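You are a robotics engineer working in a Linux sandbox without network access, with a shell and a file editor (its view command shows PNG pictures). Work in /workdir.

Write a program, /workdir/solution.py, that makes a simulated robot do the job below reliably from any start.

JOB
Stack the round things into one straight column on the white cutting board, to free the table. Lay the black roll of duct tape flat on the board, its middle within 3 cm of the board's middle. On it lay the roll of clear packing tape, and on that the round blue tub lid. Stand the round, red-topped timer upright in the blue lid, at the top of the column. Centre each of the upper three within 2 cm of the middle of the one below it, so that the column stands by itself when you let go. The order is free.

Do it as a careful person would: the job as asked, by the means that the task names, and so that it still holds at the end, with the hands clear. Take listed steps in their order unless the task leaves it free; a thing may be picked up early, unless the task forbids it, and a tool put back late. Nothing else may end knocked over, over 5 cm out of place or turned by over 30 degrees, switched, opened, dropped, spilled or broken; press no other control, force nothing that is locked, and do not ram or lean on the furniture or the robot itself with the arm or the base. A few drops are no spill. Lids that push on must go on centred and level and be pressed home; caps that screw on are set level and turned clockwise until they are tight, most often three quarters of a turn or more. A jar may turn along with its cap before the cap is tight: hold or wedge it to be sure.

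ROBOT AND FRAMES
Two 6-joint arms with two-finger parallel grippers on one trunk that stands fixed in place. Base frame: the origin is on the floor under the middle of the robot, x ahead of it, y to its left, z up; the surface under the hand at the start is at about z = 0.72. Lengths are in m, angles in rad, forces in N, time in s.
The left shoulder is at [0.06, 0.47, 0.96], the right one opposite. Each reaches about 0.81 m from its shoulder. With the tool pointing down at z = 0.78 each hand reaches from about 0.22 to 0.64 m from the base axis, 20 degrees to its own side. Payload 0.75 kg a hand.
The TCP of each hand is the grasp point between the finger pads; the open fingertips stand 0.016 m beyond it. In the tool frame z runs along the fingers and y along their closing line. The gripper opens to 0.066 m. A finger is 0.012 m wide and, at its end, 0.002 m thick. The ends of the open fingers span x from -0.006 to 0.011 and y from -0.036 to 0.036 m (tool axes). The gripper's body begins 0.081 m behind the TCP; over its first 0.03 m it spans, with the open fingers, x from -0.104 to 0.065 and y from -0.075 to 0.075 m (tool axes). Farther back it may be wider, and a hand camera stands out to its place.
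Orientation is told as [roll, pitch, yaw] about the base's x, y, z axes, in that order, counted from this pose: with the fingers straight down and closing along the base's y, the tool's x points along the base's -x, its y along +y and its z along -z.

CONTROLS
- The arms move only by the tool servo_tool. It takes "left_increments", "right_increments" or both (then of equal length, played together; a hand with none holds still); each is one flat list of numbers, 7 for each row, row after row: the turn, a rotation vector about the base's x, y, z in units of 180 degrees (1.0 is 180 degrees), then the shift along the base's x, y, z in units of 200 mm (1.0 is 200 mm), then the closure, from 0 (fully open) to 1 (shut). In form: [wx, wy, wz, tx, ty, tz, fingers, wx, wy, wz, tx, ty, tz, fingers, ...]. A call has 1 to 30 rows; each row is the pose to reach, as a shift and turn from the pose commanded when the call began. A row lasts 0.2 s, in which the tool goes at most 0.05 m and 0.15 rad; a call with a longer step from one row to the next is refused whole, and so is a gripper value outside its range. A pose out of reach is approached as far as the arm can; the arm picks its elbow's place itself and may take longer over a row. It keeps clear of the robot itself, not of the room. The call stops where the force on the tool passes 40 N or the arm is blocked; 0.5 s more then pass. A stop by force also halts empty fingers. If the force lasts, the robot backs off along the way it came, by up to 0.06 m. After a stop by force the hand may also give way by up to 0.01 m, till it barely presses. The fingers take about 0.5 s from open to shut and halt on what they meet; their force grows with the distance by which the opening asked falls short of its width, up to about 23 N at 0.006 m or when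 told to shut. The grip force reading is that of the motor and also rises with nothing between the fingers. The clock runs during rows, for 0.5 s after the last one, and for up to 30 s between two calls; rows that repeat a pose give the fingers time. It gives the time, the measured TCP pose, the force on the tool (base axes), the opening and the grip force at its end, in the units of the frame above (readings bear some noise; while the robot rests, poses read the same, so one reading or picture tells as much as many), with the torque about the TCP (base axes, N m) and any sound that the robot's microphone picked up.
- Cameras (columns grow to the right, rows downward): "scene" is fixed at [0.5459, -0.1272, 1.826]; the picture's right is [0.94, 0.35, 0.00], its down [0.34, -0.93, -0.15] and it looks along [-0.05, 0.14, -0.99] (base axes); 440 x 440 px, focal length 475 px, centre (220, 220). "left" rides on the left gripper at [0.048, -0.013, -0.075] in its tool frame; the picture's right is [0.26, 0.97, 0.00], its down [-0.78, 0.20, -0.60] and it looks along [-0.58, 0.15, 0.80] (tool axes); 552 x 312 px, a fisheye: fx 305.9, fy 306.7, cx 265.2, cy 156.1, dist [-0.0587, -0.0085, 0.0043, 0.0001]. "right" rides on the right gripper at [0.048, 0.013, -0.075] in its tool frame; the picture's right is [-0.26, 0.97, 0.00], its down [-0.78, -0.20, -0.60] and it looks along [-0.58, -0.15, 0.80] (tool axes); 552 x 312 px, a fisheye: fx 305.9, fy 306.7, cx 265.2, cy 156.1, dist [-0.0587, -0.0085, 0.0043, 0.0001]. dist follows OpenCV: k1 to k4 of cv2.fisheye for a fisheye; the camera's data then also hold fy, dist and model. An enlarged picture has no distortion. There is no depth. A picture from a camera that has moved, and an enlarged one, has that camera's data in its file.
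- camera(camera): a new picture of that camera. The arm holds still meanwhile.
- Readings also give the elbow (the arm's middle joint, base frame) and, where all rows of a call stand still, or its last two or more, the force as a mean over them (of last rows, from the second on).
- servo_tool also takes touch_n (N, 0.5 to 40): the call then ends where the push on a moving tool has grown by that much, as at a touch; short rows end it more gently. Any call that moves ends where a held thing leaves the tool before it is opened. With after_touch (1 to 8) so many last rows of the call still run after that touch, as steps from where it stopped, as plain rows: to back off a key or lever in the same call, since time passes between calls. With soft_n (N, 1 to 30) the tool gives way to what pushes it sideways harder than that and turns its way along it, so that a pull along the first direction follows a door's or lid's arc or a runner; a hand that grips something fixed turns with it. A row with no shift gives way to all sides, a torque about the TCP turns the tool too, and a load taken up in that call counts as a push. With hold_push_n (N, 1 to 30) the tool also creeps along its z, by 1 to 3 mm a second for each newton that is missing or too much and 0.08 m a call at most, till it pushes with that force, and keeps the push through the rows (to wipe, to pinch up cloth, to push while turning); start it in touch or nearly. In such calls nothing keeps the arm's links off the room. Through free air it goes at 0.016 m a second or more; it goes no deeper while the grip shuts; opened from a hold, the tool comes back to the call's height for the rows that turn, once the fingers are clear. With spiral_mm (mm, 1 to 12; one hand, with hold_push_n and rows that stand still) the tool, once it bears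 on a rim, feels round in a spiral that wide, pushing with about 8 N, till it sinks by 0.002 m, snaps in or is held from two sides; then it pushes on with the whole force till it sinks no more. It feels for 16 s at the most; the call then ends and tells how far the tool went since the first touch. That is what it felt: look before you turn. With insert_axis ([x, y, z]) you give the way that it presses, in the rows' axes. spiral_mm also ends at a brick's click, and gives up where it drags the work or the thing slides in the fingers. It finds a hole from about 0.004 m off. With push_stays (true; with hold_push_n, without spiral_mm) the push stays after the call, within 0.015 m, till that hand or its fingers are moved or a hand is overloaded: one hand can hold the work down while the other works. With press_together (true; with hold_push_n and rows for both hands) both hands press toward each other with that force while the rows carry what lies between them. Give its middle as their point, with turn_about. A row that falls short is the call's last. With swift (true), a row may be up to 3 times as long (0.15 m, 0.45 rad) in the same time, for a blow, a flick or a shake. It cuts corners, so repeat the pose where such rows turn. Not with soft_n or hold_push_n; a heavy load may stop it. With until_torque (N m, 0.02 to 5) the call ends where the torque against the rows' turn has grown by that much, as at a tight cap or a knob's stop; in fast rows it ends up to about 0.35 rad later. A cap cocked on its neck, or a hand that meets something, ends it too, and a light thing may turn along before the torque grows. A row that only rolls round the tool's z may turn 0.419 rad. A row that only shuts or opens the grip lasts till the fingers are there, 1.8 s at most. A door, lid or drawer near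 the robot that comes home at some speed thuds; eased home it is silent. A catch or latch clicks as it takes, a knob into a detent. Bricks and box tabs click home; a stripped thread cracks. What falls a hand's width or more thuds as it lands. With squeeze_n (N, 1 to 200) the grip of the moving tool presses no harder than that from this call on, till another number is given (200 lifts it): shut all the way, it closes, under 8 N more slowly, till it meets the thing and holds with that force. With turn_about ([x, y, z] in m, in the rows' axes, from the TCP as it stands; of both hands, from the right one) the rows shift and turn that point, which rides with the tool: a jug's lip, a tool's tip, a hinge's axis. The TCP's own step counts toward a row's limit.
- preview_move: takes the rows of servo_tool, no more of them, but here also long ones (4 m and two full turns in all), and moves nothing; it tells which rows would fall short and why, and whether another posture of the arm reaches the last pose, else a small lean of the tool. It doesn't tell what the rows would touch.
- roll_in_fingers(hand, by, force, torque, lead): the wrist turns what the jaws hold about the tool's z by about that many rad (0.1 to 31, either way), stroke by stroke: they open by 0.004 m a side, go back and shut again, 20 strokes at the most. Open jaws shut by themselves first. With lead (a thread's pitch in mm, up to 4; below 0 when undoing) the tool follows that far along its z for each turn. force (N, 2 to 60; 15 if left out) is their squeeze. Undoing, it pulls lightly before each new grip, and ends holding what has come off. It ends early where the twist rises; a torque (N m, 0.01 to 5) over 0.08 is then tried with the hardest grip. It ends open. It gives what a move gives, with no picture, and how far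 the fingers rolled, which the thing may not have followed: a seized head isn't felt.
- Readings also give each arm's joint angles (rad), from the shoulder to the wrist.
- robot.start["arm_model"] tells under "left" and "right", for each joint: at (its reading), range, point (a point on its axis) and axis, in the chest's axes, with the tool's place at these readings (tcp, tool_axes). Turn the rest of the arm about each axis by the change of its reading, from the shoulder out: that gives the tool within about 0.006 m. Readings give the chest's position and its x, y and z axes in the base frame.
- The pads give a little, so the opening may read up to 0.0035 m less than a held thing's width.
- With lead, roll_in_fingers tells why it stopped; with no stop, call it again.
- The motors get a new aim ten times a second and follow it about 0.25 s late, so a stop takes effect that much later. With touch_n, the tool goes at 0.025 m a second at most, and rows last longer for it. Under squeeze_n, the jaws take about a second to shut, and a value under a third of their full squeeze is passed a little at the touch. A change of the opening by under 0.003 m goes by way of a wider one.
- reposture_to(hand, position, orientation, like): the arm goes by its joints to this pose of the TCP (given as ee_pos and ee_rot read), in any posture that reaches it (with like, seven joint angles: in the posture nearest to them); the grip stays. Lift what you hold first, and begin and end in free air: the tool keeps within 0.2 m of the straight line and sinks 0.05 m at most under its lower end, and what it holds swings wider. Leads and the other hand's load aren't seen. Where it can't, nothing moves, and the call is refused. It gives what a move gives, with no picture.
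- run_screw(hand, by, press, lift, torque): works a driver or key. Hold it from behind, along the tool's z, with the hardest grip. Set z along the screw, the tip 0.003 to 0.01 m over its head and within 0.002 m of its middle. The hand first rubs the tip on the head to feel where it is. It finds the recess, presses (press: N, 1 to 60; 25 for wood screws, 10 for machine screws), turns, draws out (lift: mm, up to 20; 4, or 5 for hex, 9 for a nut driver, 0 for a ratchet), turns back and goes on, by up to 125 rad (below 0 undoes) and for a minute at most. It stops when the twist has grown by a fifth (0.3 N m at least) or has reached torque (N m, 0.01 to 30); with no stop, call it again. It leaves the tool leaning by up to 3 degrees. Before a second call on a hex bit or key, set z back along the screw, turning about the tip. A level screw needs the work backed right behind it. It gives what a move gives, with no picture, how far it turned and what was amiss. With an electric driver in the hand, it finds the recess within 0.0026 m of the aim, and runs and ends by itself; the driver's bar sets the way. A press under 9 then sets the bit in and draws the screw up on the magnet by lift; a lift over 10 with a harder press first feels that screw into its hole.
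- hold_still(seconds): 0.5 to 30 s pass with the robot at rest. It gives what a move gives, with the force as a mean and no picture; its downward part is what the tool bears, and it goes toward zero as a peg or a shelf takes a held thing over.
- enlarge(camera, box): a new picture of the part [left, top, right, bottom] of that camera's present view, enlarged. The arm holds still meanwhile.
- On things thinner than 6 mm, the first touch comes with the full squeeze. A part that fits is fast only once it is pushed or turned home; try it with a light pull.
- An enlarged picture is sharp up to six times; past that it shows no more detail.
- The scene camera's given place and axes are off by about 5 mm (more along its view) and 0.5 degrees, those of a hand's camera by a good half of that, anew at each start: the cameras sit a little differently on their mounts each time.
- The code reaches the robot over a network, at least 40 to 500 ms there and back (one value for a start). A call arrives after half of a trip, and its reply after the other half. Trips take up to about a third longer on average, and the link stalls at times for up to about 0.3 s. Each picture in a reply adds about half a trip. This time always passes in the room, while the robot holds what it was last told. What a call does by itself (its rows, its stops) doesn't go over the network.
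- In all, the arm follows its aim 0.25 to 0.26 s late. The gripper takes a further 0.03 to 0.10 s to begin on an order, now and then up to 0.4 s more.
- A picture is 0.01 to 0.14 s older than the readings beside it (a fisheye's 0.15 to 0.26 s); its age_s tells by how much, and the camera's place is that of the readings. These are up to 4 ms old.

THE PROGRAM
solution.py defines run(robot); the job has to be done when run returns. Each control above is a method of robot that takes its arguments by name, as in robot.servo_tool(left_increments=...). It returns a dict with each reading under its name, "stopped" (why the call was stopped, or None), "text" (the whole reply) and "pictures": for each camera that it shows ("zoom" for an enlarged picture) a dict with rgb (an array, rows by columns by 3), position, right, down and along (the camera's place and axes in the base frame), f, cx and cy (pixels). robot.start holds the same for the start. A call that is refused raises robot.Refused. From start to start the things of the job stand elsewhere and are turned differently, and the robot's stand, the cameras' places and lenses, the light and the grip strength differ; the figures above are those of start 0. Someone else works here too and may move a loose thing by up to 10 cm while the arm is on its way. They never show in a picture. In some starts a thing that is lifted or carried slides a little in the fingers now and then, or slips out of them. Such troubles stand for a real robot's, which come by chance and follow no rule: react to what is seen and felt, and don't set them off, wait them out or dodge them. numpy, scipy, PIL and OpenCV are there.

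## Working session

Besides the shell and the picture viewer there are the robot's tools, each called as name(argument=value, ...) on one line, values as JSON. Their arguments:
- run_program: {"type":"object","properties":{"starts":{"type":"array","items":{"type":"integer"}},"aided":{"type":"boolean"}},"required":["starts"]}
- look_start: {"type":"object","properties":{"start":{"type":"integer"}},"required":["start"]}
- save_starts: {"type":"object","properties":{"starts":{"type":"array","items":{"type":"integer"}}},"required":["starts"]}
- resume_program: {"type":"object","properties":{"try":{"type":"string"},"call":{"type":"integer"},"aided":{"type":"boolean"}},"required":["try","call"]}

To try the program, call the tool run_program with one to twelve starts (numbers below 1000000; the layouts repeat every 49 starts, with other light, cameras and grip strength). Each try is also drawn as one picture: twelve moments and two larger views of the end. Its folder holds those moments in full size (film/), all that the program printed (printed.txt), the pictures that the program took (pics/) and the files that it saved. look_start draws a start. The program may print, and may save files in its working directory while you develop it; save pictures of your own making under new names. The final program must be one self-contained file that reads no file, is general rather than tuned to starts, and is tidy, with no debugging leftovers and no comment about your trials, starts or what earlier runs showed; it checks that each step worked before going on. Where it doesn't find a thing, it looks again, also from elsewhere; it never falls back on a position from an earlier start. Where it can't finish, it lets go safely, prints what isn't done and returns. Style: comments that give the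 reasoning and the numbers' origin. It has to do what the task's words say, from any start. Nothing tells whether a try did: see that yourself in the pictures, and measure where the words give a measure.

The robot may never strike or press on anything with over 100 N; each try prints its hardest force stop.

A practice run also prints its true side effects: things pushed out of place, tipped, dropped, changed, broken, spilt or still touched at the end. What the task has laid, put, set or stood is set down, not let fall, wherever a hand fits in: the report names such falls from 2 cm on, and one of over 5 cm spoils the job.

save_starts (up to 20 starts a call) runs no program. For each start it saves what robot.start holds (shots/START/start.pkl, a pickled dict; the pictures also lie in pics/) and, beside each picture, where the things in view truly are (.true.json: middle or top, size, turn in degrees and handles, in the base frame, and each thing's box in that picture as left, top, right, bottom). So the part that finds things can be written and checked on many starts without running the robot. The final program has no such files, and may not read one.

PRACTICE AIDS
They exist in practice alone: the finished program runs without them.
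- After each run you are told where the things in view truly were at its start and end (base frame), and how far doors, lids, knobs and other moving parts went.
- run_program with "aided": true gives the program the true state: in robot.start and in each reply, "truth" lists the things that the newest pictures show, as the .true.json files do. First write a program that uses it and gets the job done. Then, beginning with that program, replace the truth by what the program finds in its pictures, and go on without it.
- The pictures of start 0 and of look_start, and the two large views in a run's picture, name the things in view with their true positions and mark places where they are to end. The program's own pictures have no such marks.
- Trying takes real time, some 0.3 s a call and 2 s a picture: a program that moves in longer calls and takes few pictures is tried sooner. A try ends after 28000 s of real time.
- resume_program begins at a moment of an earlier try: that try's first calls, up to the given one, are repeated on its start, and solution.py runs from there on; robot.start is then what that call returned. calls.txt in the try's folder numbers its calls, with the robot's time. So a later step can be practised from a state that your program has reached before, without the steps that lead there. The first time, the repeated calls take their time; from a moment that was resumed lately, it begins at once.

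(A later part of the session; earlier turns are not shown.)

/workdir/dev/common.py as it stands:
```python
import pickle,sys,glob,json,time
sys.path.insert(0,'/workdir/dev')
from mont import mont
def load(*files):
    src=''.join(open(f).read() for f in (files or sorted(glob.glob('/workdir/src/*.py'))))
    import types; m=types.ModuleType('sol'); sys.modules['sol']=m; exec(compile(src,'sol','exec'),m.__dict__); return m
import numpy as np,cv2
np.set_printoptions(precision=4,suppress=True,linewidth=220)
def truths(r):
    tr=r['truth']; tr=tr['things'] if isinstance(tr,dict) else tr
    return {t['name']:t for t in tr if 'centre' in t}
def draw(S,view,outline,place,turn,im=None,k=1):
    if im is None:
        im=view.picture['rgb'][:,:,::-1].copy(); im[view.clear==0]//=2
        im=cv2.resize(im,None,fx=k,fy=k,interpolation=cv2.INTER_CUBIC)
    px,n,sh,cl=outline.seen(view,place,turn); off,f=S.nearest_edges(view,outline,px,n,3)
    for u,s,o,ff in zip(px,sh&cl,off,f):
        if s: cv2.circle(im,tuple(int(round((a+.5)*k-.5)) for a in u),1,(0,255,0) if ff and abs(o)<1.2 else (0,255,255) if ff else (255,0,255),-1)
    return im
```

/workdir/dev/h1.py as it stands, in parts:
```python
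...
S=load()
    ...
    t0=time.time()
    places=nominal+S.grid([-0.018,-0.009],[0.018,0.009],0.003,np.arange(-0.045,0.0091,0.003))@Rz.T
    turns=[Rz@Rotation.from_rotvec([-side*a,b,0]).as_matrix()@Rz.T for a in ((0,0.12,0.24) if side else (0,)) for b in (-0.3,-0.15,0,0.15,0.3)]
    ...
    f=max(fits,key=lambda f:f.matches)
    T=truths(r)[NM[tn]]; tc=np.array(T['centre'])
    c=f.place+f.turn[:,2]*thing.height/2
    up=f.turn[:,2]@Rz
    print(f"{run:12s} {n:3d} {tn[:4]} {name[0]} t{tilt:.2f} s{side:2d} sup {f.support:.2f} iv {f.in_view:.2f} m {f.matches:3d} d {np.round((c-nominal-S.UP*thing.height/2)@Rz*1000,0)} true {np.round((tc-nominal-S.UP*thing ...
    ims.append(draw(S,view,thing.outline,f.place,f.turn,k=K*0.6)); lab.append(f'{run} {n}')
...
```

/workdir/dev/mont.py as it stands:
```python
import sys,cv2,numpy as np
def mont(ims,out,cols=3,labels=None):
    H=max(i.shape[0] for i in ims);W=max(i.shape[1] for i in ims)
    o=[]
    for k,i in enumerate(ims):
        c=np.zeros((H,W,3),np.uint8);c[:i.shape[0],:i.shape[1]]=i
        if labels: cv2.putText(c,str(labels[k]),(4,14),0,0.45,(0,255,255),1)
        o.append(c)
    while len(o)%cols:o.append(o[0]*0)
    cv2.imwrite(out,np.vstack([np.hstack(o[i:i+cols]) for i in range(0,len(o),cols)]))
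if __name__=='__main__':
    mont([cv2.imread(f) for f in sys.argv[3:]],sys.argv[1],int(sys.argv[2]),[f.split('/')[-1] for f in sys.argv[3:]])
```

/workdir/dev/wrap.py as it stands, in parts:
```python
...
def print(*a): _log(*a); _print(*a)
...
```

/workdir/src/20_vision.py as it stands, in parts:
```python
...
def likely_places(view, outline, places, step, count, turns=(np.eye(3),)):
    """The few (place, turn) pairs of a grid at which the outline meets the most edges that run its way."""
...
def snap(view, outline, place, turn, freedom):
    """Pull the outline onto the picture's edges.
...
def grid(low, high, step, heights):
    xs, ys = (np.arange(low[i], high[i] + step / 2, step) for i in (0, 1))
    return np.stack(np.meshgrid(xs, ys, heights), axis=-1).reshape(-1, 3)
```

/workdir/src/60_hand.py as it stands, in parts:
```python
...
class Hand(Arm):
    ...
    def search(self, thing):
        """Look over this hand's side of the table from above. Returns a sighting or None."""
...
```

```bash
cd /workdir && python - <<'E'
s=open('dev/h1.py').read()
a=s.index("    places=nominal"); b=s.index("    T=truths")
s=s[:a]+'''    places=nominal+S.grid([-0.015,0],[0.021,0],0.003,np.arange(thing.tip_height-thing.height,0.0061,0.003))@Rz.T
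    turns=[Rz@Rotation.from_rotvec([0,b,0]).as_matrix()@Rz.T for b in np.arange(-0.45,0.46,0.15)]
    starts=S.likely_places(view,thing.outline,places,0.003,4,turns)
    fits=[S.snap(view,thing.outline,*s,np.array([0.004,0.004,0.004,0.08,0.08,0.0])) for s in starts]
    f=max(fits,key=lambda f:(f.support>0.7,f.matches))
    others=' '.join(f'{g.support:.2f}/{g.matches}' for g in fits)
'''+s[b:].replace("{time.time()-t0:.1f}s","{time.time()-t0:.1f}s {others}")
open('dev/h1.py','w').write(s)
E
python dev/h1.py 2 | grep -v "sup [1]\.00" ; python dev/h1.py 3 | grep -v "sup [1]\.00"
```

```text
009_start13   22 duct l t0.53 s-1 sup 0.95 iv 0.39 m  37 d [ 5. -2.  2.] true [ 3. -3.  2.] up [-2. -1.] / 4 0.4s 0.95/37 0.95/37 0.47/23 0.64/12
008_start22   45 duct l t0.60 s 1 sup 0.89 iv 0.19 m  17 d [5. 2. 2.] true [ 6. -4.  3.] up [0. 1.] / 2 0.3s 0.00/0 0.33/13 0.48/23 0.89/17
009_start28   53 duct r t0.60 s 1 sup 0.97 iv 0.32 m  32 d [10.  2. -1.] true [ 6. -8. -8.] up [-10.  -2.] / 9 0.3s 0.97/32 0.97/32 0.97/32 0.69/12
009_start28   22 duct l t0.67 s-1 sup 0.94 iv 0.34 m  31 d [ 9. -2. -1.] true [ 1.  7. -5.] up [-2. -1.] / 6 0.3s 0.94/31 0.83/12 0.28/13 0.67/24
009_start3    22 duct l t0.67 s 1 sup 0.96 iv 0.25 m  24 d [12.  3.  2.] true [8. 1. 6.] up [-6. -0.] / 7 0.4s 0.61/25 0.61/23 0.51/21 0.96/24
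009_start3    63 pack l t0.15 s 1 sup 0.89 iv 0.32 m  31 d [ 6. -0.  3.] true [ 4. -1.  7.] up [-1.  1.] / 1 0.5s 0.89/31 0.55/19 0.48/22 0.36/20
009_start9    99 pack l t0.15 s 1 sup 0.77 iv 0.23 m  21 d [ 4. -2. -1.] true [-1.  1.  3.] up [-1.  1.] / 1 0.5s 0.50/22 0.77/21 0.45/22 0.29/22
009_start4    93 pack l t0.22 s 1 sup 0.93 iv 0.25 m  23 d [5. 0. 0.] true [ 3. -4. -4.] up [-0.  2.] / 4 0.5s 0.93/23 0.17/20 0.19/19 0.17/20
009_start4   124 pack r t0.22 s-1 sup 0.82 iv 0.39 m  31 d [ 1.  0. -0.] true [ 3. -1. -1.] up [ 4. -0.] / 1 0.5s 0.71/27 0.14/26 0.82/31 0.25/23
008_start2   120 pack r t0.30 s-1 sup 0.18 iv 0.39 m  33 d [18. -2. -7.] true [ 5. -1.  1.] up [4. 1.] / 1 0.5s 0.18/33 0.33/30 0.43/24 0.59/28
009_start1   104 pack r t0.30 s-1 sup 0.85 iv 0.48 m  43 d [6. 1. 1.] true [6. 1. 4.] up [-0. -0.] / 1 0.5s 0.85/43 0.70/43 0.28/40 0.57/29
009_start3   100 pack r t0.30 s-1 sup 0.88 iv 0.14 m  19 d [ 1. -2. -1.] true [ 5. -1. -2.] up [4. 4.] / 0 0.5s 0.40/22 0.22/20 0.09/15 0.88/19
009_start9   131 pack r t0.30 s 1 sup 0.86 iv 0.39 m  45 d [ 6. -0.  0.] true [ 2. -6. -2.] up [-1.  1.] / 1 0.5s 0.86/45 0.42/34 0.05/18 0.80/41
008_start0    65 pack l t0.38 s-1 sup 0.82 iv 0.39 m  47 d [ 9.  1. -1.] true [ 1. -0. -1.] up [-0.  1.] / 2 0.5s 0.82/47 0.35/34 0.50/32 0.44/35
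009_start13  131 pack r t0.38 s-1 sup 0.87 iv 0.41 m  30 d [ 7. -1.  4.] true [ 6. -1.  4.] up [-3. -1.] / 2 0.5s 0.87/30 0.04/27 0.22/18 0.15/32
008_start22   80 pack l t0.60 s 1 sup 0.80 iv 0.27 m  25 d [10.  1. -1.] true [ 6. -5. -0.] up [-4.  1.] / 3 0.5s 0.33/33 0.29/26 0.80/25 0.32/13
009_start12   90 pack r t0.67 s-1 sup 0.57 iv 0.50 m  49 d [ 32.  -1. -31.] true [ 3. -8.  3.] up [24.  0.] / 3 0.5s 0.50/44 0.57/49 0.39/49 0.12/33
009_start28   95 pack l t0.67 s 1 sup 0.34 iv 0.62 m  47 d [ 18.  -1. -33.] true [13. 17. -5.] up [26. -5.] / 4 0.5s 0.34/47 0.46/39 0.41/32 0.29/24
009_start28  127 pack r t0.67 s 1 sup 0.24 iv 0.52 m  32 d [ 12.  -2. -27.] true [ 3. -7.  4.] up [16. -1.] / 5 0.5s 0.18/25 0.24/32 0.14/24 0.11/22
009_start12  161 time r t0.15 s 0 sup 0.97 iv 0.61 m  33 d [ 2.  1. -1.] true [ -1.  -1. -12.] up [-3. -1.] / 1 0.4s 0.73/27 0.97/33 0.94/32 0.82/32
009_start4   185 time r t0.22 s 0 sup 0.97 iv 0.62 m  34 d [1. 1. 1.] true [  1.  -3. -14.] up [-2. -1.] / 1 0.4s 0.92/33 0.97/34 0.49/22 0.66/31
008_start0   126 time r t0.38 s 0 sup 0.93 iv 0.77 m  41 d [10.  1. -1.] true [  6.   6. -11.] up [-6.  1.] / 4 0.4s 0.93/41 1.00/39 0.92/36 0.51/23
008_start22  151 time l t0.67 s 0 sup 0.83 iv 0.84 m  38 d [6. 0. 4.] true [ -0.  -5. -13.] up [-8. -2.] / 3 0.4s 0.90/36 0.83/38 0.64/34 0.61/31
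009_start3   130 tub  r t0.38 s-1 sup 0.00 iv 0.00 m   0 d [12.  0. -7.] true [ 5. -3. -2.] up [-0.  0.] / 3 0.2s 0.00/0 0.00/0 0.00/0 0.00/0
008_start22  105 tub  r t0.75 s-1 sup 0.84 iv 0.46 m  18 d [-10.  -2. -14.] true [ 2. -8. -9.] up [-5.  3.] / 1 0.4s 0.48/18 0.84/18 0.56/16 0.50/17
009_start9    65 duct r t0.30 s-1 sup 0.56 iv 0.25 m  15 d [ 20.  -3. -11.] true [ 2. -7. -2.] up [-7.  2.] / 1 0.2s 0.00/0 0.56/15 0.00/0 0.00/0
008_start0    24 duct l t0.38 s 1 sup 0.71 iv 0.24 m  17 d [15.  3. -5.] true [ 5.  3. -2.] up [-5. -0.] / 1 0.2s 1.00/15 1.00/13 0.71/17 0.00/0
009_start13   22 duct l t0.53 s-1 sup 0.94 iv 0.34 m  32 d [ 5. -2.  2.] true [ 3. -3.  2.] up [-2. -1.] / 4 0.4s 0.91/31 0.94/32 0.91/31 0.94/32
009_start28   22 duct l t0.67 s-1 sup 0.96 iv 0.25 m  24 d [ 9. -2. -1.] true [ 1.  7. -5.] up [-2. -0.] / 6 0.3s 0.96/24 0.50/17 0.39/16 1.00/10
009_start6    24 duct l t0.67 s 1 sup 0.78 iv 0.19 m  14 d [11.  1. -2.] true [  8. -11.  -5.] up [-11.  -1.] / 15 0.3s 0.78/14 0.88/14 0.37/20 0.39/11
009_start1    37 duct l t0.75 s 1 sup 0.85 iv 0.21 m  17 d [14.  3. -5.] true [10. 10. -0.] up [-5. -3.] / 3 0.3s 0.56/18 0.62/24 0.57/24 0.85/17
009_start9    99 pack l t0.15 s 1 sup 0.75 iv 0.14 m  18 d [ 5. -1. -2.] true [-1.  1.  3.] up [-1. -1.] / 1 0.4s 0.53/20 0.11/23 0.75/18 0.86/17
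009_start4    93 pack l t0.22 s 1 sup 0.42 iv 0.34 m  26 d [ -1.  -3. -35.] true [ 3. -4. -4.] up [24. -6.] / 4 0.5s 0.00/15 0.42/26 0.40/15 0.20/25
009_start4   124 pack r t0.22 s-1 sup 0.59 iv 0.30 m  30 d [6. 3. 1.] true [ 3. -1. -1.] up [8. 4.] / 1 0.5s 0.59/30 0.06/26 0.10/21 0.17/23
008_start2   120 pack r t0.30 s-1 sup 0.37 iv 0.34 m  36 d [18.  4. -8.] true [ 5. -1.  1.] up [ 6. -1.] / 1 0.5s 0.37/36 0.14/30 0.21/33 0.00/32
009_start1   104 pack r t0.30 s-1 sup 0.71 iv 0.43 m  39 d [ 3. -1. -1.] true [6. 1. 4.] up [4. 2.] / 1 0.4s 0.19/28 0.71/39 0.75/37 0.73/35
009_start9   131 pack r t0.30 s 1 sup 0.80 iv 0.27 m  42 d [ 6.  1. -1.] true [ 2. -6. -2.] up [-0. -1.] / 1 0.4s 0.80/42 0.08/24 0.56/23 0.47/28
008_start0    65 pack l t0.38 s-1 sup 0.78 iv 0.32 m  38 d [ 8.  1. -1.] true [ 1. -0. -1.] up [-1.  2.] / 2 0.5s 0.78/38 0.58/40 0.18/25 0.38/31
009_start13  131 pack r t0.38 s-1 sup 0.72 iv 0.32 m  18 d [10. -2.  5.] true [ 6. -1.  4.] up [-8.  1.] / 2 0.5s 0.05/30 0.50/27 0.12/17 0.72/18
008_start22   80 pack l t0.60 s 1 sup 0.92 iv 0.23 m  25 d [11.  1. -1.] true [ 6. -5. -0.] up [-4.  1.] / 3 0.5s 0.09/24 0.33/54 0.92/25 0.54/53
009_start28   95 pack l t0.67 s 1 sup 0.35 iv 0.61 m  50 d [ 17.  -1. -33.] true [13. 17. -5.] up [26. -4.] / 4 0.5s 0.35/50 0.29/40 0.21/28 0.26/33
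009_start28  127 pack r t0.67 s 1 sup 0.36 iv 0.39 m  38 d [ 14.  -2. -25.] true [ 3. -7.  4.] up [21. -5.] / 5 0.4s 0.64/33 0.27/22 0.36/38 0.69/28
009_start6    55 pack l t0.67 s-1 sup 0.73 iv 0.27 m  41 d [ 16.   5. -17.] true [ 13. -11.   3.] up [19.  4.] / 7 0.5s 0.73/41 0.80/34 1.00/35 0.36/29
008_start22  128 time r t0.15 s 0 sup 0.94 iv 0.60 m  32 d [ 4. -1. -3.] true [ -2.  -1. -13.] up [-6.  0.] / 1 0.3s 0.94/32 1.00/31 0.97/30 0.55/29
009_start4   185 time r t0.22 s 0 sup 0.88 iv 0.71 m  35 d [ 4. -0.  1.] true [  1.  -3. -14.] up [ 6. -2.] / 1 0.3s 0.97/32 1.00/32 0.88/35 0.57/24
009_start13  199 time r t0.38 s 0 sup 0.97 iv 0.66 m  36 d [ 9. -2. -0.] true [ -1.  -1. -13.] up [-5.  1.] / 2 0.4s 1.00/35 0.97/36 0.85/28 0.57/24
009_start9   192 time r t0.38 s 0 sup 0.97 iv 0.59 m  32 d [ 4. -0. -3.] true [ -4.  -5. -19.] up [-6.  1.] / 0 0.4s 0.97/32 1.00/32 0.81/29 0.67/24
008_start22  151 time l t0.67 s 0 sup 0.91 iv 0.82 m  43 d [9. 1. 4.] true [ -0.  -5. -13.] up [-9. -2.] / 3 0.4s 1.00/36 0.91/43 0.91/41 0.88/36
009_start28  188 time r t0.67 s 0 sup 0.80 iv 0.89 m  39 d [11. -0.  6.] true [ -7.  -8. -15.] up [-7.  2.] / 5 0.4s 0.97/38 0.80/39 0.73/36 0.04/2
009_start3   130 tub  r t0.38 s-1 sup 0.00 iv 0.00 m   0 d [14.  0. -7.] true [ 5. -3. -2.] up [-9.  0.] / 3 0.1s 0.00/0 0.00/0 0.00/0 0.00/0
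```

```bash
cd /workdir && cat > dev/moves.py <<'E'
# moves.py RUN...: jumps of things in the truth log that happened while no hand held them
import sys; sys.path.insert(0,'/workdir/dev')
from common import *
import re
NM={'duct tape': 'duct tape', 'packing tape': 'packing tape roll', 'tub lid': 'tub lid', 'timer': 'kitchen timer'}
for run in sys.argv[1:]:
  for d in sorted(glob.glob(f'/workdir/runs/{run}_start*')):
    try: start,P=pickle.load(open(d+'/pics.pkl','rb'))
    except Exception: continue
    log=open(d+'/log.txt').read().split('\n')
    picks=[(int(l[1:4]),NM[re.search('PICK (duct tape|packing tape|tub lid|timer)',l).group(1)]) for l in log if 'PICK' in l]
    grips=[int(l[1:4]) for l in log if 'gripped' in l]
    last={k:(0,np.array(t['centre']),None) for k,t in truths(start).items()}
    out=[]
    for n,k,held,r in P:
        for name,t in truths(r).items():
            c=np.array(t['centre'])
            if name in last:
                n0,c0,r0=last[name]
                if np.linalg.norm(c-c0)>0.015:
                    handled=any(n0<=g+14 and g<=n and [p for p in picks if p[0]<g][-1][1]==name for g in grips) or (held and NM[held[1]]==name) or (r0 and NM[r0[1]]==name)
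                    if not handled:
                        cur=[p for p in picks if p[0]<=n]
                        out.append(f"{name} {np.linalg.norm(c-c0)*1000:.0f}mm calls {n0}-{n} from {c0} (task {cur[-1] if cur else None})")
            last[name]=(n,c,held)
    print(d.split('/')[-1],'; '.join(out))
E
python dev/moves.py 007 008 009
```

```text
008_start0 tape strip 218mm calls 0-10 from [0.594 0.423 0.72 ] (task (8, 'duct tape')); tape strip 64mm calls 10-14 from [0.812 0.421 0.72 ] (task (8, 'duct tape')); packing tape roll 59mm calls 44-46 from [0.332 0.326 0.744] (task (42, 'packing tape roll')); loose tape end 58mm calls 44-46 from [0.32  0.256 0.744] (task (42, 'packing tape roll')); tape strip 282mm calls 14-46 from [0.876 0.42  0.72 ] (task (42, 'packing tape roll')); loose tape end 285mm calls 57-65 from [0.365 0.292 0.744] (task (52, 'packing tape roll')); loose tape end 22mm calls 65-83 from [0.417 0.024 0.825] (task (81, 'tub lid')); timer dial 367mm calls 118-126 from [ 0.354 -0.324  0.768] (task (112, 'kitchen timer'))
008_start2 tape strip 218mm calls 10-14 from [0.644 0.472 0.72 ] (task (8, 'duct tape')); loose tape end 15mm calls 14-56 from [0.545 0.283 0.744] (task (44, 'duct tape')); tape strip 218mm calls 14-77 from [0.862 0.471 0.72 ] (task (75, 'packing tape roll')); loose tape end 276mm calls 81-87 from [0.543 0.268 0.744] (task (75, 'packing tape roll')); loose tape end 19mm calls 87-109 from [0.458 0.007 0.773] (task (107, 'packing tape roll')); loose tape end 171mm calls 112-120 from [0.46  0.003 0.755] (task (107, 'packing tape roll')); loose tape end 17mm calls 120-140 from [ 0.598 -0.074  0.82 ] (task (138, 'tub lid')); timer dial 264mm calls 168-176 from [ 0.491 -0.306  0.768] (task (164, 'kitchen timer'))
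008_start22 tape strip 64mm calls 10-15 from [0.812 0.471 0.72 ] (task (8, 'duct tape')); tape strip 282mm calls 15-31 from [0.876 0.47  0.72 ] (task (29, 'duct tape')); tape strip 218mm calls 31-36 from [0.594 0.472 0.72 ] (task (29, 'duct tape')); tape strip 218mm calls 36-67 from [0.812 0.471 0.72 ] (task (65, 'packing tape roll')); loose tape end 355mm calls 71-80 from [0.424 0.345 0.744] (task (65, 'packing tape roll')); timer dial 168mm calls 122-128 from [ 0.362 -0.243  0.768] (task (117, 'kitchen timer')); timer dial 20mm calls 128-141 from [ 0.424 -0.09   0.799] (task (139, 'kitchen timer')); timer dial 218mm calls 145-151 from [ 0.426 -0.088  0.779] (task (139, 'kitchen timer'))
009_start1 duct tape 60mm calls 9-14 from [0.67  0.301 0.744] (task (7, 'duct tape')); tape strip 218mm calls 9-14 from [0.594 0.422 0.72 ] (task (7, 'duct tape')); tape strip 218mm calls 14-23 from [0.812 0.421 0.72 ] (task (21, 'duct tape')); tape strip 282mm calls 23-28 from [0.594 0.422 0.72 ] (task (21, 'duct tape')); tape strip 282mm calls 31-56 from [0.876 0.42  0.72 ] (task (54, 'packing tape roll')); loose tape end 301mm calls 60-68 from [0.348 0.347 0.744] (task (54, 'packing tape roll')); loose tape end 27mm calls 68-90 from [0.335 0.049 0.781] (task (88, 'packing tape roll')); loose tape end 17mm calls 92-99 from [0.34  0.044 0.755] (task (88, 'packing tape roll')); loose tape end 166mm calls 99-104 from [0.353 0.054 0.758] (task (88, 'packing tape roll')); loose tape end 28mm calls 104-126 from [0.493 0.002 0.831] (task (124, 'tub lid')); timer dial 347mm calls 169-171 from [ 0.419 -0.36   0.768] (task (160, 'kitchen timer'))
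009_start12 tape strip 282mm calls 9-12 from [0.594 0.373 0.72 ] (task (7, 'duct tape')); loose tape end 332mm calls 85-90 from [0.43  0.123 0.745] (task (75, 'packing tape roll')); loose tape end 31mm calls 90-110 from [ 0.555 -0.171  0.834] (task (108, 'tub lid')); timer dial 293mm calls 156-161 from [ 0.386 -0.409  0.768] (task (148, 'kitchen timer'))
009_start13 tape strip 218mm calls 9-12 from [0.594 0.423 0.72 ] (task (7, 'duct tape')); packing tape roll 90mm calls 73-77 from [0.563 0.326 0.744] (task (71, 'packing tape roll')); loose tape end 88mm calls 73-77 from [0.604 0.384 0.744] (task (71, 'packing tape roll')); tape strip 64mm calls 73-77 from [0.812 0.421 0.72 ] (task (71, 'packing tape roll')); tape strip 64mm calls 77-86 from [0.876 0.42  0.72 ] (task (84, 'packing tape roll')); loose tape end 496mm calls 92-119 from [0.521 0.414 0.744] (task (117, 'packing tape roll')); loose tape end 201mm calls 126-131 from [ 0.483 -0.086  0.756] (task (117, 'packing tape roll')); loose tape end 28mm calls 131-156 from [ 0.648 -0.174  0.831] (task (154, 'tub lid')); timer dial 380mm calls 195-199 from [ 0.364 -0.407  0.768] (task (186, 'kitchen timer'))
009_start28 packing tape roll 50mm calls 69-71 from [0.375 0.384 0.744] (task (69, 'packing tape roll')); loose tape end 45mm calls 68-71 from [0.305 0.373 0.744] (task (69, 'packing tape roll')); packing tape roll 46mm calls 71-74 from [0.407 0.345 0.744] (task (69, 'packing tape roll')); loose tape end 45mm calls 71-74 from [0.336 0.341 0.744] (task (69, 'packing tape roll')); loose tape end 18mm calls 86-91 from [0.364 0.306 0.744] (task (81, 'packing tape roll')); loose tape end 403mm calls 91-95 from [0.37  0.289 0.746] (task (81, 'packing tape roll')); loose tape end 27mm calls 95-112 from [ 0.546 -0.064  0.83 ] (task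 (110, 'packing tape roll')); loose tape end 28mm calls 116-127 from [ 0.546 -0.065  0.803] (task (110, 'packing tape roll')); loose tape end 27mm calls 127-148 from [ 0.544 -0.071  0.83 ] (task (146, 'tub lid')); timer dial 374mm calls 182-188 from [ 0.384 -0.308  0.768] (task (172, 'kitchen timer'))
009_start3 tape strip 64mm calls 9-14 from [0.812 0.421 0.72 ] (task (7, 'duct tape')); tape strip 282mm calls 14-43 from [0.876 0.42  0.72 ] (task (41, 'packing tape roll')); loose tape end 236mm calls 57-63 from [0.352 0.33  0.744] (task (53, 'packing tape roll')); loose tape end 36mm calls 63-86 from [0.377 0.1   0.791] (task (84, 'packing tape roll')); loose tape end 17mm calls 88-95 from [0.376 0.1   0.755] (task (84, 'packing tape roll')); loose tape end 173mm calls 95-100 from [0.393 0.102 0.756] (task (84, 'packing tape roll')); loose tape end 28mm calls 100-120 from [0.526 0.02  0.831] (task (118, 'tub lid')); timer dial 329mm calls 156-160 from [ 0.482 -0.346  0.768] (task (147, 'kitchen timer'))
009_start4 duct tape 96mm calls 38-43 from [ 0.349 -0.048  0.755] (task (36, 'duct tape')); loose tape end 226mm calls 88-93 from [0.259 0.228 0.744] (task (79, 'packing tape roll')); loose tape end 21mm calls 93-114 from [0.258 0.004 0.776] (task (112, 'packing tape roll')); loose tape end 15mm calls 116-121 from [0.259 0.004 0.755] (task (112, 'packing tape roll')); loose tape end 213mm calls 121-124 from [0.268 0.016 0.755] (task (112, 'packing tape roll')); loose tape end 27mm calls 124-143 from [ 0.456 -0.051  0.83 ] (task (141, 'tub lid')); timer dial 270mm calls 182-185 from [ 0.486 -0.345  0.768] (task (173, 'kitchen timer'))
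009_start6 tape strip 218mm calls 9-14 from [0.594 0.472 0.72 ] (task (7, 'duct tape')); tape strip 218mm calls 16-45 from [0.812 0.471 0.72 ] (task (41, 'packing tape roll')); loose tape end 351mm calls 49-55 from [0.367 0.342 0.744] (task (41, 'packing tape roll')); loose tape end 32mm calls 55-76 from [0.545 0.053 0.835] (task (74, 'tub lid')); tub lid 89mm calls 158-160 from [ 0.55  -0.019  0.837] (task (145, 'kitchen timer')); timer dial 255mm calls 158-160 from [ 0.471 -0.23   0.768] (task (145, 'kitchen timer')); packing tape roll 83mm calls 160-174 from [ 0.557 -0.004  0.803] (task (145, 'kitchen timer')); tub lid 103mm calls 160-174 from [0.562 0.069 0.835] (task (145, 'kitchen timer')); loose tape end 104mm calls 160-181 from [0.54  0.071 0.803] (task (145, 'kitchen timer')); timer dial 125mm calls 160-188 from [ 0.554 -0.014  0.875] (task (145, 'kitchen timer'))
009_start9 tape strip 64mm calls 9-11 from [0.862 0.471 0.72 ] (task (7, 'duct tape')); tub lid 31mm calls 14-22 from [ 0.683 -0.277  0.729] (task (7, 'duct tape')); kitchen timer 26mm calls 14-22 from [ 0.544 -0.245  0.737] (task (7, 'duct tape')); cutting board 52mm calls 0-22 from [ 0.529 -0.029  0.726] (task (7, 'duct tape')); timer dial 26mm calls 0-22 from [ 0.544 -0.245  0.768] (task (7, 'duct tape')); duct tape 55mm calls 38-40 from [ 0.544 -0.031  0.755] (task (38, 'duct tape')); loose tape end 299mm calls 94-99 from [0.326 0.263 0.744] (task (83, 'packing tape roll')); loose tape end 30mm calls 99-120 from [ 0.319 -0.033  0.785] (task (118, 'packing tape roll')); loose tape end 16mm calls 123-128 from [ 0.322 -0.034  0.755] (task (118, 'packing tape roll')); loose tape end 169mm calls 128-131 from [ 0.336 -0.042  0.756] (task (118, 'packing tape roll')); loose tape end 24mm calls 131-150 from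 [ 0.468 -0.121  0.827] (task (148, 'tub lid')); timer dial 236mm calls 188-192 from [ 0.537 -0.268  0.768] (task (178, 'kitchen timer'))
```

```bash
cd /workdir && ls runs/009_start9/film; sed -n 14,24p runs/009_start9/calls.txt; sed -n 1,22p runs/009_start9/log.txt | cut -c1-200; cat runs/009_start9/printed.txt | tail; python dev/mont.py /tmp/show.png 3 runs/009_start9/film/0[012]*.png
```

```text
00_0s.png
01_23s.png
02_41s.png
03_64s.png
04_88s.png
05_112s.png
06_134s.png
07_162s.png
08_197s.png
09_245s.png
10_281s.png
11_324s.png
14 28.9 s camera
15 32.5 s servo_tool
16 34.7 s servo_tool
17 41.4 s servo_tool
18 42.4 s servo_tool
19 43.5 s servo_tool
20 44.5 s servo_tool
21 45.5 s servo_tool
22 45.6 s camera
23 47.4 s servo_tool
24 49.0 s servo_tool
[  1     5]     settle [-1.8 -0.4 -1.5] -> [-1.8 -0.4 -1.5]
[  2    10]     settle [0.3 0.5 0.3] -> [0.3 0.5 0.3]
[  7    10] survey duct [754.2 350.6 720. ] e[0.2 3.6 0. ] l0/0 off442 | pack [367.1 320.4 720. ] e[-2.9  1.4  0. ] l0/0 off388 | tub  [ 685.2 -277.9  720. ] e[ 2.2 -0.9  0. ] l1/0 off678 | time [ 545
[  7    10] PICK duct tape left cost 1.03 tilt 0.82 side 1 h 0.26->-0.17 [754.2 350.6 720. ] -> [529.3 -29.8 731.5] want [12.  48.  40.1]
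[  8    23]     settle [-0.4 -0.6 -2.8] -> [-0.4 -0.6 -2.8]
[  9    23]   sight d [-0.4 -1.8  1.1] e [-0.2  1.8  1.1]
[ 10    26]     settle [-0.9  0.8  0.8] -> [-0.9  0.8  0.8]
[ 11    26]   sight d [ 1.6 -7.1  1.3] e [ 1.4 -5.2  2.4]
[ 13    29]     settle [-2.5  7.9 -0.5] -> [-0.2  0.3 -0.9]
[ 14    29]   sight d [-0.1 -0.4 -0.2] e [ 1.3 -5.6  2.2]
[ 14    29]     settle [-0.   0.7 -0.7] -> [-0.   0.7 -0.7]
[ 15    32]     settle [1.3 0.7 0.1] -> [1.3 0.7 0.1]
[ 16    35] gripped w 23.6 tcp-true [ 6.5 38.9 41.7] F 33.0
[ 21    46]     settle [-1.8  1.2 -9.2] -> [-0.7  0.8 -2.3]
[ 22    46] carried w 20.5 tcp-true [-2.4 40.2 45.3] tilt 11
[ 28    52]   feel True [-0.3  0.   0.  -0.4]
[ 28    52]   down at [ 3.   0.1 15. ] w 20.6
[ 32    65]     settle [-2.1 -2.8  9.5] -> [ 1.  -0.3  2.8]
[ 38    67] survey duct [544.4 -31.3 731.5] e[ 0.4 -0.3  0.5] l7/0 off56 | pack [367.1 320.4 720. ] e[-2.9  1.4  0. ] l0/0 off394 | tub  [ 679.6 -307.7  720. ] e[ 2.6 -0.7  0. ] l1/0 off702 | time [ 5
[ 38    67] PICK duct tape right cost 0.14 tilt 0.38 side -1 h 0.17->0.61 [544.4 -31.3 731.5] -> [515.8 -79.9 731.5] want [  7.1 -48.   35.8]
[ 39    75]     settle [-3.5  2.4 -1.6] -> [-3.5  2.4 -1.6]
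[ 40    75]   sight d [ 8.4 13.5  2.6] e [-13.1  59.5   3.1]
Looking again, since the right hand's camera does not show the duct tape where it was.
The column stands.
```

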